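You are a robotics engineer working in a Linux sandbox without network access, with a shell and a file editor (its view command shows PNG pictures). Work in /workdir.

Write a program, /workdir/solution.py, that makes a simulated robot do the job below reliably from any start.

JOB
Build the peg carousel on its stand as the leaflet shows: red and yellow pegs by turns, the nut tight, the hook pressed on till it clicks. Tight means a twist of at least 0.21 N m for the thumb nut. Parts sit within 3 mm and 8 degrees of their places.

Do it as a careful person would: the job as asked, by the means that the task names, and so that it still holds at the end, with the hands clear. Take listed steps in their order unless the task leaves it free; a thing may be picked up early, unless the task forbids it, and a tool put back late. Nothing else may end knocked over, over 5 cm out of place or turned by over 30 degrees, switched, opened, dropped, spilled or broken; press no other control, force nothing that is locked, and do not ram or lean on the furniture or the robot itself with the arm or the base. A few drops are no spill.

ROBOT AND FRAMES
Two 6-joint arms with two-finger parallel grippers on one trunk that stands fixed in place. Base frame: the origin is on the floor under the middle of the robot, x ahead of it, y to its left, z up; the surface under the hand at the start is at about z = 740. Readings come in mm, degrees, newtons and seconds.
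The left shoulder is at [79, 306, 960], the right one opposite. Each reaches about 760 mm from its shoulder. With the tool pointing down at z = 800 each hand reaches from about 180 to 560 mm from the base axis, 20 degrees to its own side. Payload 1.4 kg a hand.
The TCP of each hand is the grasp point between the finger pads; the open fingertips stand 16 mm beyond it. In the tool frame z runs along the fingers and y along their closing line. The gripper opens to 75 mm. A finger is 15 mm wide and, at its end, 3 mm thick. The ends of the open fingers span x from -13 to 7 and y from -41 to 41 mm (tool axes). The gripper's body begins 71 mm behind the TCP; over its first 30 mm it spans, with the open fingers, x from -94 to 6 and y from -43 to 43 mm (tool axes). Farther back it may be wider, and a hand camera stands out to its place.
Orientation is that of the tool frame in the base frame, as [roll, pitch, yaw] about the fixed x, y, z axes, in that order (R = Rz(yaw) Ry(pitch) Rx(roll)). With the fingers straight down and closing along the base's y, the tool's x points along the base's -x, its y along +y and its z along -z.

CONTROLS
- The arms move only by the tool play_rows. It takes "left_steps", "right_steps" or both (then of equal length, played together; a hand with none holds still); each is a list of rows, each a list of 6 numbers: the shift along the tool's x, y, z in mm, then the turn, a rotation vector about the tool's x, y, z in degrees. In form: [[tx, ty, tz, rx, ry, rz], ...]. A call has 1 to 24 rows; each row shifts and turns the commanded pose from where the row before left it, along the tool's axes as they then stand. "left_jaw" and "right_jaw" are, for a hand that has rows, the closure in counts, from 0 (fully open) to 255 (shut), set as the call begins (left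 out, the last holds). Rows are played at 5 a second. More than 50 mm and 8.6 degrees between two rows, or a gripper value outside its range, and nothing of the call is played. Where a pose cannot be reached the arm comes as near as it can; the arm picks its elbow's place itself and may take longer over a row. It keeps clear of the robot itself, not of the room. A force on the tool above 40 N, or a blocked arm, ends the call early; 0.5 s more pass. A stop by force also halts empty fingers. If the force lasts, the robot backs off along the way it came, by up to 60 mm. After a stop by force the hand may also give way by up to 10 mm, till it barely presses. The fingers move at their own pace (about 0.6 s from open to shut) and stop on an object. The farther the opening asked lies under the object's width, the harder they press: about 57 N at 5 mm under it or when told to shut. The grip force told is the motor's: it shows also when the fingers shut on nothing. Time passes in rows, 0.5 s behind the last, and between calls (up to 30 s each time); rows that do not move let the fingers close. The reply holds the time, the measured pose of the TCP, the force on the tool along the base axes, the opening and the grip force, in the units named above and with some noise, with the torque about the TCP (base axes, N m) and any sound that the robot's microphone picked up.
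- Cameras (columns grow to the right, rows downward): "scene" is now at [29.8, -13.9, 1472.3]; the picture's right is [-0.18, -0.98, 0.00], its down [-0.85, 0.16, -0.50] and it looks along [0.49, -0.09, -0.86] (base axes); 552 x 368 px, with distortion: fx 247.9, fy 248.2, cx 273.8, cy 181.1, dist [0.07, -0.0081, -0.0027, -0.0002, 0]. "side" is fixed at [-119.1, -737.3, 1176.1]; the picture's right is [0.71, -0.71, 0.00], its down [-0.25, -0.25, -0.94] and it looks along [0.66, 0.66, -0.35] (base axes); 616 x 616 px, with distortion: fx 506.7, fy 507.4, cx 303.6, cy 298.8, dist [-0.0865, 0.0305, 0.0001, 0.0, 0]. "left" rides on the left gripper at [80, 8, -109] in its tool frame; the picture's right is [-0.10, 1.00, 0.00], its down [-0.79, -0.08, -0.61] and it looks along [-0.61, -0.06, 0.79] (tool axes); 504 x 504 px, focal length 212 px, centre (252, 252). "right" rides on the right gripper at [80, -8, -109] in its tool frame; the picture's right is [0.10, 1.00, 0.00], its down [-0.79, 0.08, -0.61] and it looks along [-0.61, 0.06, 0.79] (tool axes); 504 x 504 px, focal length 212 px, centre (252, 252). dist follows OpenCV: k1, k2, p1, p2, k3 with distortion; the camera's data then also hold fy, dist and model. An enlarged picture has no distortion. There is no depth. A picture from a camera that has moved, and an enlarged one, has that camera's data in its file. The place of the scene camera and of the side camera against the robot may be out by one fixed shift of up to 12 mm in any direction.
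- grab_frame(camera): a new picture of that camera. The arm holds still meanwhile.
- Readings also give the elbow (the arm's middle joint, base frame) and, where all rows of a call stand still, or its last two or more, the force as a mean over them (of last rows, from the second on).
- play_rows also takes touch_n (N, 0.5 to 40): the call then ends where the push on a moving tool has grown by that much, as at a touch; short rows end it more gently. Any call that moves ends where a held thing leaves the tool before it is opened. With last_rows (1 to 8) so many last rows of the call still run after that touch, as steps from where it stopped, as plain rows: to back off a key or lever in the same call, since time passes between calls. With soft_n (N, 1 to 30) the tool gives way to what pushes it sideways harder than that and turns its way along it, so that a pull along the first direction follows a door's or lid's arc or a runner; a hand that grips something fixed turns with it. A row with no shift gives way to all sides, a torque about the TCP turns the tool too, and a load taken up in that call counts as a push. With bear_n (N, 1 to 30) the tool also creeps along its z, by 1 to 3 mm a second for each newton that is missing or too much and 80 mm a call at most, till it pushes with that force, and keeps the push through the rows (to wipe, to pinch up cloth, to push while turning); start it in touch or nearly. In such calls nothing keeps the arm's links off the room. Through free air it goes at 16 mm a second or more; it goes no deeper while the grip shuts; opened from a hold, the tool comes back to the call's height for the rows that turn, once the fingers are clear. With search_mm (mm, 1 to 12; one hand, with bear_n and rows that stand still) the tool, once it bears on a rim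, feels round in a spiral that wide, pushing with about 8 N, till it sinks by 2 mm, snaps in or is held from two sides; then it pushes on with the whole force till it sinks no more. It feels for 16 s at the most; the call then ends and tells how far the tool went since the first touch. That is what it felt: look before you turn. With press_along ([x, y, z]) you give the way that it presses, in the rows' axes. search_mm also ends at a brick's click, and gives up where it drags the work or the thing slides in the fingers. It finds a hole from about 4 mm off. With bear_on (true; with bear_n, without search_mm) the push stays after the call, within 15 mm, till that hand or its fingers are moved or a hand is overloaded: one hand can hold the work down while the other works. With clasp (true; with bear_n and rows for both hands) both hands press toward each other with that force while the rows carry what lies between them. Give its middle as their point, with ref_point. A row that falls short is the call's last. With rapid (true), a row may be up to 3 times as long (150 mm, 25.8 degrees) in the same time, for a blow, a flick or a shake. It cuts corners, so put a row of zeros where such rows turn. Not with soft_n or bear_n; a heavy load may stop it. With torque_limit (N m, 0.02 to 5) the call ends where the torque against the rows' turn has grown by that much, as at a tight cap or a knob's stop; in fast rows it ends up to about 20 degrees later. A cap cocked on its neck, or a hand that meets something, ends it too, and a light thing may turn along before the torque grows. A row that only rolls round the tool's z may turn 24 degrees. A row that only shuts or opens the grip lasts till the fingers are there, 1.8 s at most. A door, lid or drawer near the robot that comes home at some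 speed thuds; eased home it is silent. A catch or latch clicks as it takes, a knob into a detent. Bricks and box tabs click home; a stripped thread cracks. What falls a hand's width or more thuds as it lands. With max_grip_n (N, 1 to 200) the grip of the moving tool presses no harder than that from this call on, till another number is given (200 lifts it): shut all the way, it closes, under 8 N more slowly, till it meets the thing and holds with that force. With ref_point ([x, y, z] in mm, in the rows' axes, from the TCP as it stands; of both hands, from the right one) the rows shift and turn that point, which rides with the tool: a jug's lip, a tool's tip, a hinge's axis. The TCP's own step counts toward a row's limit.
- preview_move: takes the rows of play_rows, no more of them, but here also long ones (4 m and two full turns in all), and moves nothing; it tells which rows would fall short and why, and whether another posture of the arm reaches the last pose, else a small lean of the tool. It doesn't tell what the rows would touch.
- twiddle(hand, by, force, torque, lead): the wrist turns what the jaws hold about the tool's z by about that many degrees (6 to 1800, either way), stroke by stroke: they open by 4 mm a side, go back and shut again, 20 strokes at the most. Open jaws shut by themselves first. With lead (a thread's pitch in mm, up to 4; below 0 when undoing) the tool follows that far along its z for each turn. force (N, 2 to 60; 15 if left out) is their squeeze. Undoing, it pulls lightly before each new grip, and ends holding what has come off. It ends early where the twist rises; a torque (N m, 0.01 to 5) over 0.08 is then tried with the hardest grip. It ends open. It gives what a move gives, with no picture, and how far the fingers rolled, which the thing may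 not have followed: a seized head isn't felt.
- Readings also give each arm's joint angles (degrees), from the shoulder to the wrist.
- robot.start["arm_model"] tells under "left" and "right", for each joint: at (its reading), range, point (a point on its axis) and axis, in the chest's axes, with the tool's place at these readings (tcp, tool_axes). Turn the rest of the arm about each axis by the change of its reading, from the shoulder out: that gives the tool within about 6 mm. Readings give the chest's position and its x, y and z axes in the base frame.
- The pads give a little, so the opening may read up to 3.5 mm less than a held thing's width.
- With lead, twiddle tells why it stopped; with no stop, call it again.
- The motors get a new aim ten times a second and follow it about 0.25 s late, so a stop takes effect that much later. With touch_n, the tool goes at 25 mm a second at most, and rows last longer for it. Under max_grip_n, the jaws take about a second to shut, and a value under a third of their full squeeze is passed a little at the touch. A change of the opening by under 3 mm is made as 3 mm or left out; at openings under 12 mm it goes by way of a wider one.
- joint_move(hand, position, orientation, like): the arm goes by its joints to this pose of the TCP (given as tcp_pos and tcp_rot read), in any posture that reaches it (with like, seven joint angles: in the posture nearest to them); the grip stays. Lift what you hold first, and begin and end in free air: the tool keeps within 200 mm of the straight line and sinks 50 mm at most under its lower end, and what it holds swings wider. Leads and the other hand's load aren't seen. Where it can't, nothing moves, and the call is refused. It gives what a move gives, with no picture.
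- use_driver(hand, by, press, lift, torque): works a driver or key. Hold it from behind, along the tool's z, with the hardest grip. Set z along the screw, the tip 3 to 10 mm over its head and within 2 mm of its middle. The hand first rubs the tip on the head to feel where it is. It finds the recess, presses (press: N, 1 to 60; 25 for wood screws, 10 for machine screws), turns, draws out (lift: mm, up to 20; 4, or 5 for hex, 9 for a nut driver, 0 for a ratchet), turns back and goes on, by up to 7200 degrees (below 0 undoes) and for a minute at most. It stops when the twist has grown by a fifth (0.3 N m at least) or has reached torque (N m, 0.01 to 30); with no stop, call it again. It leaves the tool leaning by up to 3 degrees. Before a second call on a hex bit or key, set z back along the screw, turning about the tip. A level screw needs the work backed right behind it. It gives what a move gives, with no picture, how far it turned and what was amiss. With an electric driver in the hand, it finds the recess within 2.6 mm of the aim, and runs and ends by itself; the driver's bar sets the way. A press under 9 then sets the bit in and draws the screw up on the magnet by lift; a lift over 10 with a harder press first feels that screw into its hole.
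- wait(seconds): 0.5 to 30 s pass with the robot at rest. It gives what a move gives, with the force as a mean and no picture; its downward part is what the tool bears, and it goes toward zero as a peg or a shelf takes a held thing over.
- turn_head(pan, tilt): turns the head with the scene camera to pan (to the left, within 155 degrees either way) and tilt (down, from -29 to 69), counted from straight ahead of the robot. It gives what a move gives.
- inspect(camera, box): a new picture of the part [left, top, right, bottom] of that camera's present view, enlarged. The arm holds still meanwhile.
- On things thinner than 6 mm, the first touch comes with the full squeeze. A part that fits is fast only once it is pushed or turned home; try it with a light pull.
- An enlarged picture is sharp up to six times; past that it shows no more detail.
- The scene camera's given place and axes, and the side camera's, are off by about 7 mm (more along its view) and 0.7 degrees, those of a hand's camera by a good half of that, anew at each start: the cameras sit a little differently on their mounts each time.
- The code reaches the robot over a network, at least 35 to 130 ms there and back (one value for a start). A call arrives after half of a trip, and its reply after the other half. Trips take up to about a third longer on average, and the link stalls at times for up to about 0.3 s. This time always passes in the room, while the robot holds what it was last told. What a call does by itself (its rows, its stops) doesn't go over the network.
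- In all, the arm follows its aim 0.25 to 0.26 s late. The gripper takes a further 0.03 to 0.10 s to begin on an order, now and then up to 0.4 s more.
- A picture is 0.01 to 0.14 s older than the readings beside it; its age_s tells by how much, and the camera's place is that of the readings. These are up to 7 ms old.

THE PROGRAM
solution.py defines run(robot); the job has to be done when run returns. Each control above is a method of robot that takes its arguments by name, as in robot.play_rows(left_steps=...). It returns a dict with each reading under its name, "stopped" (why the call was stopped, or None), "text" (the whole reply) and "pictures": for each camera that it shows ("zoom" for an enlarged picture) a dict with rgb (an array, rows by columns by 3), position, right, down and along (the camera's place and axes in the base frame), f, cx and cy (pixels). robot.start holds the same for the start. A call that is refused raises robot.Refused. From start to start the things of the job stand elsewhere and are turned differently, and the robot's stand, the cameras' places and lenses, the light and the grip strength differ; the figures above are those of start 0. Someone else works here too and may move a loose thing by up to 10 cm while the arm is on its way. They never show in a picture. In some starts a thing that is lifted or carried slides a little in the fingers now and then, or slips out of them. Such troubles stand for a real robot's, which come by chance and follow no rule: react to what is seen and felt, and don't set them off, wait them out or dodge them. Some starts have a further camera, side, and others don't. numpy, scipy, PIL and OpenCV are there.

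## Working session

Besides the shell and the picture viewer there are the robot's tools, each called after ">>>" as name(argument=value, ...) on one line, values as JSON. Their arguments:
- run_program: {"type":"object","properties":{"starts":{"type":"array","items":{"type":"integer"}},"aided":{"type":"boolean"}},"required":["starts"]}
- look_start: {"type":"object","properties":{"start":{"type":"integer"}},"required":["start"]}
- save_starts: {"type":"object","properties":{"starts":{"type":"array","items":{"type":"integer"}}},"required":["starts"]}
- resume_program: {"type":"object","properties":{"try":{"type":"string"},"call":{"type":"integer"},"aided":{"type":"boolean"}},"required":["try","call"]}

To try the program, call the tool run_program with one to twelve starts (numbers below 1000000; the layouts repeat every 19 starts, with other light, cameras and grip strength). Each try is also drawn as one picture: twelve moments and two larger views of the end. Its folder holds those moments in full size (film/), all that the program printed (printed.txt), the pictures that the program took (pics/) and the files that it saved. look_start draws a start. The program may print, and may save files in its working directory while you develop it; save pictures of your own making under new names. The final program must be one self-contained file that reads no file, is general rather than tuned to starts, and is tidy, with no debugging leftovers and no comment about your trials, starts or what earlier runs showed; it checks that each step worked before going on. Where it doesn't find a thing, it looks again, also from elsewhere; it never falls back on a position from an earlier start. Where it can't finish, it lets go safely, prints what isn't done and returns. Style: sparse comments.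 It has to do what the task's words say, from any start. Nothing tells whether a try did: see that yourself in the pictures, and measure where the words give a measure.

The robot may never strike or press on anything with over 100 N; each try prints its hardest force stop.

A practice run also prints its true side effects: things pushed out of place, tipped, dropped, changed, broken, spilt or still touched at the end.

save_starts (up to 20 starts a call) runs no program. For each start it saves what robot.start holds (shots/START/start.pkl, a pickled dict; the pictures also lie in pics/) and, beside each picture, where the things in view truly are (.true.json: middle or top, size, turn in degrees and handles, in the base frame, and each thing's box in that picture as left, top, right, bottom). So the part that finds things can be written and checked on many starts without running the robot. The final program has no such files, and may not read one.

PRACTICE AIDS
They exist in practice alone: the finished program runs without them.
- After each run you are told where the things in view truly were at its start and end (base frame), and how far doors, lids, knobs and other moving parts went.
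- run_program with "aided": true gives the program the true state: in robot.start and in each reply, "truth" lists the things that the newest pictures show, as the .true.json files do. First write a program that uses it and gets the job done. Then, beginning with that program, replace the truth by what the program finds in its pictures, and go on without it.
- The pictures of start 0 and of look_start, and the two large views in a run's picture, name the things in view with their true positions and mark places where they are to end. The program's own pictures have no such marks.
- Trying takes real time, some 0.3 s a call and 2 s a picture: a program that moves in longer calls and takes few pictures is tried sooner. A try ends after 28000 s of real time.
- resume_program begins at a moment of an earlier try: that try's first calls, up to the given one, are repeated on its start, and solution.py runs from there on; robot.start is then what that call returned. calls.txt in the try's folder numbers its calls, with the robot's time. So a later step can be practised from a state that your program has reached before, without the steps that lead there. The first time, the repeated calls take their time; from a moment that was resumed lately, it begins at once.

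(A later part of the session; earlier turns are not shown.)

```bash
cd /workdir; cat src/l_job.py src/m_run.py src/e_arm.py
```

```text
# ---------------------------------------------------------------- the job

class Builder(Fitter):
    """Decides what to do next, till the carousel stands."""

    def open_places(self, kinds):
        filled = [p.place for p in self.world.parts]
        return [place for kind in kinds for place in PLACES[kind] if place not in filled]

    def seats(self, part):
        """The open seats for a part. The far arms go in first, as the near ones would be in the hand's way."""
        places = self.open_places([part.kind])
        if part.kind == 'arm':
            places = [p for p in places if abs(wrap(p[1])) == min(abs(wrap(a)) for _, a in places)]
        return [(place, T) for place in places for T in PLACES[part.kind][place]]

    def plan(self, part, aside=False, holder=None):
        goals = np.array([self.seat(*seat) for seat in self.seats(part)])
        t = time.process_time()  #DBG
        leg = Route(self.planner, part, goals, holder).first_leg(aside)
        note('plan', part.kind, 'held' if holder else part.centre.round(), 'aside' * aside, leg.hand, leg.action, '%.1f' % leg.cost, 'cpu %.1f' % (time.process_time() - t))  #DBG
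        return leg

    def lay(self, arm, target):
        """Put the held part on the mat or hang it in the rack. Returns whether it was let go."""
        if arm.held.kind in PEGS and hanging(target):
            return self.fit(arm, None, target, 0.0)
        self.put_down(arm, target)
        return True

    def move(self, part, leg, aside=False):
        """Take a part up and bring it to its place, or to a spot from where it gets there more easily."""
        if not self.pick(part, leg):
            return
        arm = self.arms[leg.hand]
        for _ in range(5):
            leg = self.plan(part, aside, arm)
            if leg.cost == NEVER or leg.action == 'take':
                break
            if leg.action == 'pass':
                arm = self.hand_over(arm, leg)
            elif self.lay(arm, leg.target) if leg.action == 'stop' else self.fit(arm, *self.seats(part)[leg.target], leg.detail):
                return
        raise Trouble(f'no way on with a {part.kind}')

    def perched(self, part):
        """Whether a peg hangs by a corner of its head on the outside of the rack, from where it may fall."""
        x, y, z = part.centre
        return part.kind in PEGS and 35 < z < 42 and 8 < min(abs(x - slot) for slot in RACK_X) < 27 and RACK_Y[0] - 12 < y < RACK_Y[1] + 12

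    def shut_in(self, part):
        """Whether the growing carousel would make a part hard to get at."""
        if np.hypot(*part.centre[:2]) > 260:
            return False
        cloud = self.world.cloud(part)
        later = self.planner.takes(part, np.r_[cloud, CAROUSELS[part.kind]]).min()
        return later > 3.2 and later > self.planner.takes(part, cloud).min() + 1.0

    def make_room(self):
        """Move a part that is badly off where it is. Returns whether there was one."""
        loose = sorted((p for p in self.world.loose() if p.moves < 3), key=lambda p: p.centre[0])
        for part in itertools.chain(filter(self.perched, loose), filter(self.shut_in, loose)):
            leg = self.plan(part, part.kind != 'arm')
            if leg.cost < NEVER:
                self.move(part, leg, part.kind != 'arm')
                return True
        return False

    def free(self, part):
        """Help a part that can't be taken: put a neighbour aside or slide it. Returns whether anything was tried."""
        near = [p for p in self.world.loose() if p is not part and np.linalg.norm(p.centre - part.centre) < 170]
        near.sort(key=lambda p: np.linalg.norm(p.centre - part.centre))
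        for n, other in enumerate(near[:4]):
            if self.planner.takes(part, self.world.cloud(part, *near[:n + 1])).min() < NEVER:
                leg = self.plan(other, aside=True)
                if leg.cost < NEVER:
                    self.move(other, leg, aside=True)
                    return True
        way = plan_slide(self.planner, part)
        if way:
            self.slide(part, *way)
        return bool(way)

    def step(self):
        """The kinds of part whose turn it is, or None."""
        slack = [p.kind for p in self.world.parts if p.place and p.kind in ('nut', 'hook') and not p.fast]
        return next((step for step in STEPS if self.open_places(step) or step[0] in slack), None)

    def advance(self, step):
        """Do the next thing for a step."""
        if not self.open_places(step):
            part = next(p for p in self.world.parts if p.kind in step and p.place)
            if part.kind == 'nut':
                return self.tighten(part)
            part.place = None
        if step == STEPS[0] and self.make_room():
            return
        due = [p for p in self.world.loose() if p.kind in step and self.open_places([p.kind])]
        if not due:
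            raise Trouble(f'no {step[0]} is seen')
        due.sort(key=lambda p: self.planner.takes(p, self.world.cloud(p)).min())
        best = (Leg(), None)
        for part in due:
            best = min(best, (self.plan(part), part), key=lambda b: b[0].cost)
            if best[0].cost < 3.5:
                break
        if best[1]:
            self.move(best[1], best[0])
        elif not any(self.free(part) for part in due):
            raise Trouble(f'a {due[0].kind} is out of reach')

    def clear(self):
        """Get the hands free and away from the work."""
        for arm in self.arms.values():
            if arm.held and arm.width < 3:
                arm.held = None
            if self.room(arm, arm.q[None])[0] < 10:
                if arm.held:
                    arm.line(shifted(arm.tool(), 25 * EZ), step=4)
                else:
                    arm.jaw(min(arm.width + 9, 75))
                    arm.line(backed(arm.tool(), 40), step=5)
        for arm in self.arms.values():
            if arm.held:
                leg = self.plan(arm.held, True, arm)
                if not self.lay(arm, leg.target if leg.action == 'stop' else arm.held.lay):
                    raise Trouble('a part could not be put down')

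    def undone(self):
        if self.world is None:
            return ['nothing is built']
        missing = [f'{len(self.open_places([kind]))} x {kind} not in place' for kind in SHAPES if self.open_places([kind])]
        return missing + [f'{p.kind} not fast' for p in self.world.parts if p.kind in ('nut', 'hook') and p.place and not p.fast]

    def build(self):
        """Work till a look at the whole shows the job done."""
        troubles, troubled, checked = 0, False, STEPS[0]
        for _ in range(150):
            save_state(self)  #DBG
            try:
                step = self.step()
                if troubled or (step != checked and step in (STEPS[1], PEGS, None)):
                    self.clear()
                    self.survey()
                    troubled, checked = False, self.step()
                elif step:
                    self.advance(step)
                else:
                    return
            except (Trouble, self.rig.robot.Refused) as trouble:
                note('TROUBLE', trouble)  #DBG
                troubled, troubles = True, troubles + 1
                if troubles > 24:
                    raise
        raise Trouble('the work does not come to an end')

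    def leave(self):
        """Put down what is held and take the hands away, as far as that goes."""
        for _ in range(3 * bool(self.world)):
            with contextlib.suppress(Trouble, self.rig.robot.Refused):
                self.clear()
                for arm in self.arms.values():
                    self.park(arm)
                return


def run(robot):
    builder = Builder(robot)
    try:
        builder.begin()
        builder.build()
    except (Trouble, robot.Refused) as trouble:
        print('Giving up:', trouble)
        builder.leave()
    print('Not done: ' + ', '.join(builder.undone()) if builder.undone() else 'The carousel is built.')


# ---------------------------------------------------------------- one arm: calibration and motion

DEAD_BAND = np.array([0.38, 0.85, 0.5, 0.45, 0.46, 0.42])
BACKLASH = np.array([0.16, 0.03, 0.03, 0.02, 0.04, 0.02])
STIFFNESS = np.array([1.4, 1.4, 1.4, 0.175, 0.175, 0.175])  # N m to a degree
AIM_SPARE = np.array([1.0, 1.0, 4.0, 0.6, 0.6, 0.6])
LEAST_STEP = np.array([0.02, 0.04, 0.04, 0.05, 0.05, 0.1])
LOCAL_ERROR = np.array([1.0, 1.0, 1.0, 0.3, 0.3, 0.3])


class Calibration:
    """A Kalman filter on the joints' zeros, a shift of the base and an error that is local to a posture."""

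    def __init__(self, hand):
        self.hand, self.last = hand, None
        self.x = np.zeros(15)
        self.P = np.diag(np.r_[1.0, 1.2, 1.2, 2.2, 2.0, 2.2, 12, 12, 9, LOCAL_ERROR] ** 2)
        # The readings are best in the middle of the work space, so the shift goes with the zeros.
        middle = np.array([0, 25, 85, 65, 0, 0.0])
        link = np.eye(15)
        link[6:9, :6] = -self.jacobian(middle, np.eye(4))[:3, :6]
        self.P = link @ self.P @ link.T

    def tool(self, q, kit, x=None):
        x = self.x if x is None else x
        T = fk(self.hand, q + x[:6])
        T = pose(from_vec(x[9:])[:3, :3] @ T[..., :3, :3], T[..., :3, 3] + x[6:9] + x[9:12])
        return inv(kit) @ T

    def joints(self, T, kit):
        T, x = kit @ T, self.x
        return ik(self.hand, pose(from_vec(x[9:])[:3, :3].T @ T[..., :3, :3], T[..., :3, 3] - x[6:9] - x[9:12]), x[:6])

    def jacobian(self, q, kit):
        T = self.tool(q, kit)
        return np.array([offset_from(self.tool(q, kit, self.x + d), T, np.zeros(3)) for d in np.eye(15) * 0.01]).T * 100

    def expect(self, q, kit, drift=0.2):
        """The covariance of the tool's pose at a posture."""
        if self.last is not None:
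            keep = np.r_[np.ones(9), np.full(6, np.exp(-np.abs(q - self.last) @ [8, 8, 6, 4, 3, 2] / 250))]
            self.x = self.x * keep
            self.P = self.P * np.outer(keep, keep) + np.diag((1 - keep ** 2) * np.r_[np.zeros(9), LOCAL_ERROR ** 2])
        self.P = self.P + np.diag(np.r_[np.zeros(9), drift * LOCAL_ERROR] ** 2)
        self.last = q
        J = self.jacobian(q, kit)
        return J @ self.P @ J.T

    def learn(self, q, kit, T, info):
        """Take in a tool pose that was fitted with the expected covariance as its prior."""
        J = self.jacobian(q, kit)
        S = J @ self.P @ J.T
        gain = self.P @ J.T @ np.linalg.inv(S)
        for _ in range(2):
            self.x = self.x + gain @ offset_from(T, self.tool(q, kit), np.zeros(3))
        self.P = self.P - gain @ (S - np.linalg.inv(info)) @ gain.T


class Arm:
    """Poses are true ones in the kit frame; q and aim are as the robot reads and commands them."""

    def __init__(self, rig, hand):
        self.rig, self.hand, self.cal, self.q = rig, hand, Calibration(hand), np.zeros(6)
        self.read(rig.reply)
        self.aim = read_pose(rig.reply, hand)
        picture = rig.reply['pictures'][hand]
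        self.mount = inv(self.aim) @ camera_pose(picture)
        self.lens = picture['f'], np.array([picture['cx'], picture['cy']]), len(picture['rgb'])
        self.lag = np.array([-DEAD_BAND, DEAD_BAND])
        self.held, self.grip, self.grade, self.gains = None, None, None, np.ones(3)

    def read(self, reply):
        motors = ik(self.hand, read_pose(reply, self.hand))[0]
        self.q = np.clip(self.q, motors - BACKLASH, motors + BACKLASH)
        self.moment = np.array(reply[self.hand + '_moment'])
        self.width, self.squeeze = reply[self.hand + '_width'], reply[self.hand + '_gripper_force']
        self.force = np.array(reply[self.hand + '_contact_force'])

    def tool(self, q=None):
        return self.cal.tool(self.q if q is None else q, self.rig.kit)

    def joints(self, T):
        return self.cal.joints(T, self.rig.kit)

    def load(self):
        """The pose of the held part."""
        return self.tool() @ inv(self.grip)

    def play(self, aims, **options):
        """Play joint aims as rows. Only a touch that was asked for may end them early."""
        rows = []
        for T in fk(self.hand, np.clip(aims, LOW - AIM_SPARE, HIGH + AIM_SPARE)):
            v = to_vec(inv(self.aim) @ T)
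            count = int(max(np.linalg.norm(v[:3]) / 48, np.linalg.norm(v[3:]) / 8.3)) + 1
            for X in blend(self.aim, T, np.arange(1, count + 1) / count):
                v = to_vec(inv(self.aim) @ X)
                rows.append([round(float(a), 1) for a in v[:3]] + [round(float(a), 2) for a in v[3:]])
                self.aim = self.aim @ from_vec(rows[-1])
        for first in range(0, len(rows), 24):
            reply = self.rig.call('play_rows', **{self.hand + '_steps': rows[first:first + 24]}, **options)
            if reply['stopped'] or 'out of reach' in reply['text']:
                self.relax()
                if 'touch_n' in options:
                    return
                raise Trouble(f"the {self.hand} hand stopped short: {reply['stopped'] or 'out of reach'}")

    def relax(self):
        """Command the arm to where it is, so that its aim is known again."""
        self.aim = fk(self.hand, np.clip(self.q, LOW, HIGH))
        note('relax', self.hand)  #DBG
        with contextlib.suppress(self.rig.robot.Refused):
            self.rig.call('joint_move', hand=self.hand, position=self.aim[:3, 3].tolist(), like=joints_told(self.hand, self.q),
                          orientation=Rotation.from_matrix(self.aim[:3, :3]).as_euler('xyz', degrees=True).tolist())

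    def rates(self, q, point):
        """How a point of the tool shifts and turns for a degree of each joint."""
        return np.array([offset_from(self.tool(q + d), self.tool(q), point) for d in np.eye(6) * 0.01]).T * 100

    def lead(self, q, point, force):
        """How far the joints' aims must lead for a point of the tool to push with a force."""
        return force @ np.degrees(self.rates(q, point)[:3]) / 1000 / STIFFNESS

    def outward(self, T):
        """The level way from the shoulder to a pose."""
        return unit((T[:3, 3] - apply(inv(self.rig.kit), ARM_BASE[self.hand])) * [1, 1, 0])

    def follow(self, path, trust=1.0, free=True, **options):
        """Go along joint positions, with each joint's aim ahead by its friction."""
        start, ahead = self.q, ik(self.hand, self.aim)[0] - self.q
        at, aims = start.copy(), []
        way = np.zeros(6)
        moving = np.abs(np.array(path) - start).max(0) > LEAST_STEP
        for q in path:
            step = moving & (np.abs(q - at) > LEAST_STEP)
            way, at = np.where(step, np.sign(q - at), way), np.where(step, q, at)
            lag = np.where(way > 0, self.lag[1], self.lag[0])
            taut = ahead / lag > 0.6
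            aims.append(np.where(way == 0, start + 0.6 * ahead,
                                 q + np.where(taut & (np.abs(q - start) < 0.5), ahead, trust * lag)))
        self.play(aims, **options)
        seen = ik(self.hand, self.aim)[0] - self.q
        if free and (np.abs(seen) > DEAD_BAND + 2.5).any():
            self.relax()
        elif free:
            for side, sign in enumerate((-1, 1)):
                moved = (way == sign) & ((self.q - start) * sign > 0.15)
                new = sign * np.clip(sign * seen, 0.4 * DEAD_BAND, 1.6 * DEAD_BAND)
                self.lag[side] += np.where(moved, 0.3 * (new - self.lag[side]), 0)

    def line(self, T, step=6.0, **options):
        """Go straight to a pose."""
        now = self.tool()
        far, turn = gap(now, T)
        count = int(max(far / step, turn / step * 2)) + 1
        self.follow(self.joints(blend(now, T, np.arange(1, count + 1) / count))[0], **options)

    def settle(self, T, point=(0, 0, 0), near=(0.5, 0.5, 0.7), lean=0.8, tries=10):
        """Bring a point of the tool to where it is at pose T. Returns the error left, in tolerances (outward, across, up)."""
        out = self.outward(T)
        scale = block_diag(np.array([out, np.cross(EZ, out), EZ]) / np.c_[list(near)], np.eye(3) / lean)
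        for n in range(tries + 1):
            error = scale @ offset_from(T, self.tool(), point)
            if np.abs(error).max() < 1 or n == tries:
                return np.abs(error).max()
            J = scale @ self.rates(self.q, point)
            turn = np.linalg.solve(J.T @ J + np.eye(6) * 0.5, J.T @ error)
            self.follow([self.q + turn * min(1, 3 / np.abs(turn).max())], trust=0.8)

    def jaw(self, opening, force=200):
        """Set the fingers. The aim goes slack first, so that friction keeps the arm where it is."""
        counts = int(np.clip(round(255 * (1 - opening / 75)), 0, 255))
        self.play([self.q + self.lag.mean(0)], max_grip_n=force, **{self.hand + '_jaw': counts})
        for _ in range(3):
            if abs(self.width - opening) > 3 and self.squeeze < min(0.5 * force, 4):
                self.rig.call('wait', seconds=0.5)


class Rig:
    """The robot, with its latest readings."""

    def __init__(self, robot):
        self.robot, self.reply, self.kit, self.clicks = robot, robot.start, np.eye(4), 0
        self.arms = {hand: Arm(self, hand) for hand in HANDS}

    def call(self, name, **arguments):
        self.reply = getattr(self.robot, name)(**arguments)
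        self.clicks += any(line.startswith('heard') and ('snap' in line or 'click' in line)
                           for line in self.reply['text'].splitlines())
        if 'left_tcp_pos' in self.reply:
            for arm in self.arms.values():
                arm.read(self.reply)
        return self.reply

    def picture(self, camera, box=None):
        if box is None:
            return self.call('grab_frame', camera=camera)['pictures'][camera]
        return self.call('inspect', camera=camera, box=[int(v) for v in box])['pictures']['zoom']
```

```bash
cd /workdir; cat src/g_room.py src/h_plan.py
```

```text
# ---------------------------------------------------------------- room to move

class Field:
    """The distance to some convex pieces, kept on a grid."""

    def __init__(self, solids, step, reach=22.0):
        self.step = step
        self.low = np.min([s.low for s in solids], 0) - reach - step
        self.size = ((np.max([s.high for s in solids], 0) + reach + step - self.low) / step).astype(int) + 2
        self.grid = np.full(self.size, reach, np.float32)
        for s in solids:
            a, b = self.cell(s.low - reach), self.cell(s.high + reach) + 1
            P = np.moveaxis(np.mgrid[a[0]:b[0], a[1]:b[1], a[2]:b[2]], 0, -1) * step + self.low
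            outside = np.linalg.norm(P - np.clip(P, s.low, s.high), axis=-1)
            depth = np.array([s.depth(layer) for layer in P])
            part = self.grid[a[0]:b[0], a[1]:b[1], a[2]:b[2]]
            np.minimum(part, np.where(outside > 0, np.maximum(depth, outside), depth), out=part)
        self.grid[self.grid >= reach] = 99

    def cell(self, P):
        return np.clip((P - self.low.astype(np.float32)) / np.float32(self.step) + 0.5, 0, self.size - 1.0).astype(np.int32)

    def at(self, P):
        i = self.cell(P)
        return self.grid[i[..., 0], i[..., 1], i[..., 2]]


def skin(solids, spacing):
    """Points spread over the edges and faces of convex pieces."""
    edges, faces = [], []
    for s in solids:
        for i, j, *_ in s.edges:
            edges.append(np.linspace(s.points[i], s.points[j], int(np.linalg.norm(s.points[i] - s.points[j]) / spacing * 2) + 2))
        P = np.stack(np.meshgrid(*(np.arange(a + spacing / 2, b, 1.5 * spacing) for a, b in zip(s.low, s.high))), -1).reshape(-1, 3)
        out = P @ s.planes[:, :3].T + s.planes[:, 3]
        near = np.flatnonzero((out.max(1) < 0) & (out.max(1) > -1.5 * spacing))
        faces.append(P[near] - out[near].max(1)[:, None] * s.planes[out[near].argmax(1), :3])
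    P = np.concatenate([s.points for s in solids] + edges + faces)
    return P[np.unique(np.floor(P / spacing), axis=0, return_index=True)[1]]


FINGER_FIELD, BODY_FIELD = Field(FINGERS[1].solids, 1.0), Field(PALM.solids + CAMERA.solids, 3.0, 30.0)
SIGHT = Solid(np.r_[block((12, 18), (-5, 5), (-30, -22)), block((72, 78), (-5, 5), (-150, -105))], PLAIN)
SIGHT_FIELD = Field([SIGHT], 3.0, 6.0)
FIELDS = {kind: Field(shape.solids, 1.0, 16.0) for kind, shape in SHAPES.items()}
SKINS = {shape: skin(shape.solids, 3.5 if shape in (STAND, HUB) else 2.5) for shape in (STAND, HUB, *SHAPES.values())}
FINGER_SKIN, BODY_SKIN = skin(FINGERS[1].solids, 4.0), skin(PALM.solids + CAMERA.solids, 10.0)
FINGER_CORNERS, BODY_CORNERS = FINGERS[1].corners, np.r_[PALM.corners, CAMERA.corners]
PLATFORM = Solid(block((-100, 155), (-440, 440), (700, 895)), PLAIN)
BODY_MARGIN = 5.0


def both_fingers(P, opening):
    P = P + np.multiply.outer(np.asarray(opening, float) / 2, EY)[..., None, :]
    return np.concatenate([P, P * [1, -1, 1]], -2)


def least(field, T, cloud, corners, fold=None):
    """For each pose of a field, its least distance to a cloud of points (x, y, z, margin)."""
    if not len(T):
        return np.zeros(0)
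    span = apply(T, corners).reshape(-1, 3)
    cloud = cloud[((cloud[:, :3] > span.min(0) - 25) & (cloud[:, :3] < span.max(0) + 25)).all(1)].astype(np.float32)
    room, back = np.full(len(T), 99.0), inv(T).astype(np.float32)
    if len(cloud):
        chunk = max(1, 200000 // len(cloud))
        for n in range(0, len(T), chunk):
            P = cloud[:, :3] @ np.swapaxes(back[n:n + chunk, :3, :3], 1, 2) + back[n:n + chunk, None, :3, 3]
            if fold is not None:
                P[..., 1] = np.abs(P[..., 1]) - fold[n:n + chunk, None]
            room[n:n + chunk] = (field.at(P) - cloud[:, 3]).min(1)
    return room


def gripper_room(T, opening, cloud):
    """The gripper's least distance to a cloud, for each of its poses."""
    half = np.broadcast_to(np.asarray(opening, np.float32) / 2, len(T))
    return np.minimum(least(FINGER_FIELD, T, cloud, both_fingers(FINGER_CORNERS, 2 * half.max(initial=0)), half),
                      least(BODY_FIELD, T, cloud[::2], BODY_CORNERS) - BODY_MARGIN)


def part_room(kind, T, cloud):
    return least(FIELDS[kind], T, cloud, block(*zip(SHAPES[kind].low, SHAPES[kind].high)))


def floor_room(T, opening):
    """The gripper's height over the mat or the table."""
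    P = np.concatenate([apply(T, both_fingers(FINGER_CORNERS, np.broadcast_to(opening, len(T)))),
                        apply(T, BODY_CORNERS) - BODY_MARGIN * EZ], 1)
    return (P[..., 2] - floor_height(P)).min(1)


def marked(P, margin=0.0):
    return np.c_[P, np.full(len(P), margin)]


def cloud_of(bodies, margin=0.0):
    return marked(np.concatenate([apply(T, SKINS[shape]) for shape, T in bodies]), margin)


def gripper_cloud(T, opening):
    return np.r_[marked(apply(T, both_fingers(FINGER_SKIN, opening)), 1.0), marked(apply(T, BODY_SKIN), 5.0)]


class World:
    """What is known of the things on the table, in the kit frame."""

    def __init__(self, kit, clutter):
        self.parts, self.hub, self.kit = [], STILL.copy(), kit
        self.clutter = clutter + [Solid(apply(inv(kit), PLATFORM.points), PLAIN)]
        rim = np.concatenate([np.linspace(a, b, 120) for a, b in zip(*(np.roll(rectangle(MAT_X, MAT_Y, 0), n, 0) for n in (0, 1)))])
        self.fixed = np.r_[cloud_of([(STAND, STILL)]), marked(rim, -1.0), marked(skin(self.clutter, 12.0), 8.0)]

    def bodies(self, *without):
        return [(STAND, STILL), (HUB, self.hub)] + [p.body for p in self.parts if p not in without and p.T is not None]

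    def loose(self):
        return [p for p in self.parts if not p.place and p.T is not None]

    def built(self):
        return self.bodies(*self.loose())

    def cloud(self, *without):
        loose = [cloud_of([p.body], 0.0 if p.place else 1.5) for p in self.parts if p not in without and p.T is not None]
        return np.concatenate([self.fixed, cloud_of([(HUB, self.hub)])] + loose)

    def move_hub(self, T):
        for p in self.parts:
            if p.place:
                p.T = T @ inv(self.hub) @ p.T
        self.hub = T

    def wrist_room(self, hand, q):
        """The room that the wrist's motors and the forearm have from large things."""
        P = apply(inv(self.kit), link_points(hand, q)[..., [1, 2, 4], :].reshape(-1, 3))
        return np.min([s.depth(P) for s in self.clutter], 0).reshape(*q.shape[:-1], 3).min(-1) - 45


# ---------------------------------------------------------------- grasps and places

LOOK_BACK, NOTHING, NEVER = 55.0, np.zeros((0, 4)), np.inf
DOWN = np.diag([-1.0, 1, -1])
# A sure grasp will do to fit a part, an interim one only to move it, and in a rough one the part turns as the fingers close.
SURE, INTERIM, ROUGH = range(3)
PAD = np.stack(np.meshgrid(np.linspace(-1, 1, 9), np.linspace(-1, 1, 9)), -1).reshape(-1, 2)


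def grip_patches(kind):
    """Where a part can be pinched: middle, closing axis, width, long axis, half sizes, a good pad area, cost, grade."""
    around = rot(EZ, np.arange(0.0, 180, 15)) @ EX
    if kind == 'arm':
        return ([((x, 0, 5.8), axis, width, EX, (18, 5.2), 170, abs(x - 36) / 100, grade)
                 for x in (8, 24, 36, 48, 62) for axis, width, grade in ((EY, 12, SURE), (EZ, 11.6, INTERIM))]
                + [((94.5, 0, 4), EY, 21.6, EX, (13, 3.6), 110, 0.7, INTERIM), ((0, 0, -5.5), EX, 15.4, EY, (3.5, 4), 45, 1.2, INTERIM)]
                + [((94.5, y, 4), EZ, 8, EX, (13, 2.4), 55, 0.9, INTERIM) for y in (-8.4, 8.4)]
                + [((x, 0, 5.8), rot(EX, a) @ EY, 16.2, EX, (18, 1.5), 40, 1.0, ROUGH)
                   for x in (14, 36, 60) for a in (18, 28, 38, 52, 62, 72, -18, -28, -38, -52, -62, -72)])
    if kind == 'cover':
        return [((0, 0, 9.3), axis, 30, EZ, (6, 3), 55, 0, SURE) for axis in around]
    if kind == 'nut':
        return ([((0, 0, 5.4), axis, 29, EZ, (5.3, 3), 50, 0, SURE) for axis in around]
                + [((0, 0, 5.4), EZ, 10.7, EX, (10, 10), 100, 0.5, INTERIM)])
    if kind == 'hook':
        spokes = rot(EX, np.array([-12.5, 12.5, 37.5, 62.5, 87.5, 112.5, 137.5, 162.5, 187.5])) @ EY
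        return ([((0, 0, 9), axis, 20, EZ, (8.5, 3), 70, 0, SURE) for axis in around]
                + [((0, 0, 74), EX, 7.3, EY, (8, 3), 80, 0.3, SURE), ((0, 5, 34), EX, 7.3, EZ, (9, 4), 80, 0.6, SURE)]
                + [(55.1 * EZ + 19.4 * s, s, 7.6, np.cross(EX, s), (4, 2), 30, 0.9, INTERIM) for s in spokes]
                + [(55.1 * EZ, s, 46, np.cross(EX, s), (4, 2), 30, 0.8, INTERIM) for s in spokes[:2]])
    return [((0, 0, 7), EX, 17, EZ, (6, 9), 100, 0, SURE), ((0, 0, 7), EY, 21, EZ, (6, 7), 100, 0, SURE),
            ((0, 0, -16), EY, 10, EZ, (12, 8), 120, 0.4, INTERIM), ((0, 0, -36), EY, 10, EZ, (10, 6), 100, 0.5, INTERIM),
            ((0, 0, -16), EX, 17, EZ, (12, 5), 100, 0.5, INTERIM), ((0, 0, -32), EX, 16, EZ, (8, 5), 90, 0.7, INTERIM)]


def backed(T, distance):
    return shifted(T, -np.asarray(distance, float)[..., None] * T[..., :3, 2])


def unlike(poses, T):
    """How far each of some tool poses is from another; 1 is clearly another grasp."""
    turn = (3 - np.einsum('nij,ij->n', poses[:, :3, :3], T[:3, :3])) / 0.3
    return np.sqrt(np.maximum(turn, 0) + (np.linalg.norm(poses[:, :3, 3] - T[:3, 3], axis=1) / 18) ** 2)


class Grasps:
    """Tool poses in a part's frame, each with the part's width there, a cost for a poor hold and a grade."""

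    def __init__(self, T, width, cost, grade):
        self.T, self.width, self.cost, self.grade = T, width, cost, grade

    @classmethod
    def of(cls, kind):
        rows = []
        for middle, axis, width, long, half, good, cost, grade in grip_patches(kind):
            patch = middle + (PAD * half) @ [long, np.cross(axis, long)]
            for y in (axis, -axis):
                R = rot(y, np.arange(0, 360, 2.5 if kind == 'cover' else 7.5)) @ np.c_[np.cross(y, long), y, long]
                for depth in (1.5, 4.0, 7.0, 10.5):
                    T = pose(R, middle - R @ [1 - 0.3 * depth, 0, TIP - depth])
                    P = apply(inv(T), patch)
                    inside = np.minimum(np.minimum(TIP - P[..., 2], 7 - P[..., 0]), P[..., 0] + 5 + 0.87 * (TIP - P[..., 2]))
                    share = ramp(inside, -0.5, 1.5).mean(1) * 4 * half[0] * half[1] / good
                    costs = np.where(share > 0.35, cost + 3 * np.maximum(1 - share, 0) ** 2, NEVER)
                    rows.append((T, np.full(len(T), float(width)), costs, np.full(len(T), grade)))
        grasps = cls(*map(np.concatenate, zip(*rows)))
        grasps, own = grasps[np.isfinite(grasps.cost)], marked(SKINS[SHAPES[kind]][::2])
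        if kind == 'arm':
            own = np.r_[own, own[own[:, 0] > 79] - [4, 0, 0, 0]]
        for back, extra in ((0, 0), (0, 8), (20, 8), (40, 8)):
            grasps = grasps[gripper_room(backed(grasps.T, back), grasps.width + extra, own) > extra * 0.3 - 0.8]
        return grasps

    def __getitem__(self, k):
        return Grasps(self.T[k], self.width[k], self.cost[k], self.grade[k])

    def __len__(self):
        return len(self.cost)

    def with_grip(self, T, width, grade):
        """These grasps and, as the last, one as it has turned out."""
        return Grasps(np.r_[self.T, [T]], np.r_[self.width, width], np.r_[self.cost, 9.0], np.r_[self.grade, grade])

    def varied(self, costs, count):
        """Hands and grasps that are cheap and unlike each other."""
        costs = costs.copy()
        for _ in range(count):
            h, g = np.unravel_index(costs.argmin(), costs.shape)
            if not np.isfinite(costs[h, g]):
                return
            yield h, g
            costs[h, unlike(self.T, self.T[g]) < 1] = NEVER


GRASPS = {kind: Grasps.of(kind) for kind in SHAPES if kind != 'yellow'}
GRASPS['yellow'] = GRASPS['red']


def places(kind):
    """The places of a kind of part on the hub: a name and the poses that count as the same."""
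    def spun(p, step, phase=0):
        return pose(rot(EZ, np.arange(0.0, 360, step) + phase), p)

    if kind == 'arm':
        return {('arm', a): spun(rot(EZ, a) @ [SOCKET_RADIUS, 0, HUB_TOP], 360, a) for a in SPOKES}
    if kind in PEGS:
        return {(kind, a): spun(rot(EZ, a) @ [EYE_RADIUS, 0, HUB_TOP + 8], 180, a) for a in SPOKES[kind == 'yellow'::2]}
    return {(kind, 0): spun([0, 0, STACK[kind]], 20)}


PEGS = ('red', 'yellow')
STEPS = (('arm',), ('cover',), ('nut',), ('hook',), PEGS)
EYE_RADIUS, STACK = 122.7, {'cover': 73.1, 'nut': 88.4, 'hook': 101.3}
HOVER = {'arm': 22.0, 'red': 64.0, 'yellow': 64.0, 'cover': 50.0, 'nut': 35.0, 'hook': 26.0}
PLACES = {kind: places(kind) for kind in SHAPES}
# A peg may slide the last bit into its eye by itself.
DROPS = {kind: (0.0, 5.0, 11.0) if kind in PEGS else (0.0,) for kind in SHAPES}


def carousel(kind):
    """The cloud of what may be built by the time a kind of part has its turn."""
    last = next(n for n, step in enumerate(STEPS) if kind in step)
    kinds = [k for step in STEPS[:last + 1] for k in step if k != kind or len(PLACES[k]) > 1]
    return cloud_of([(SHAPES[k], poses[0]) for k in kinds for poses in PLACES[k].values()], 1.0)


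CAROUSELS = {kind: carousel(kind) for kind in SHAPES}
```

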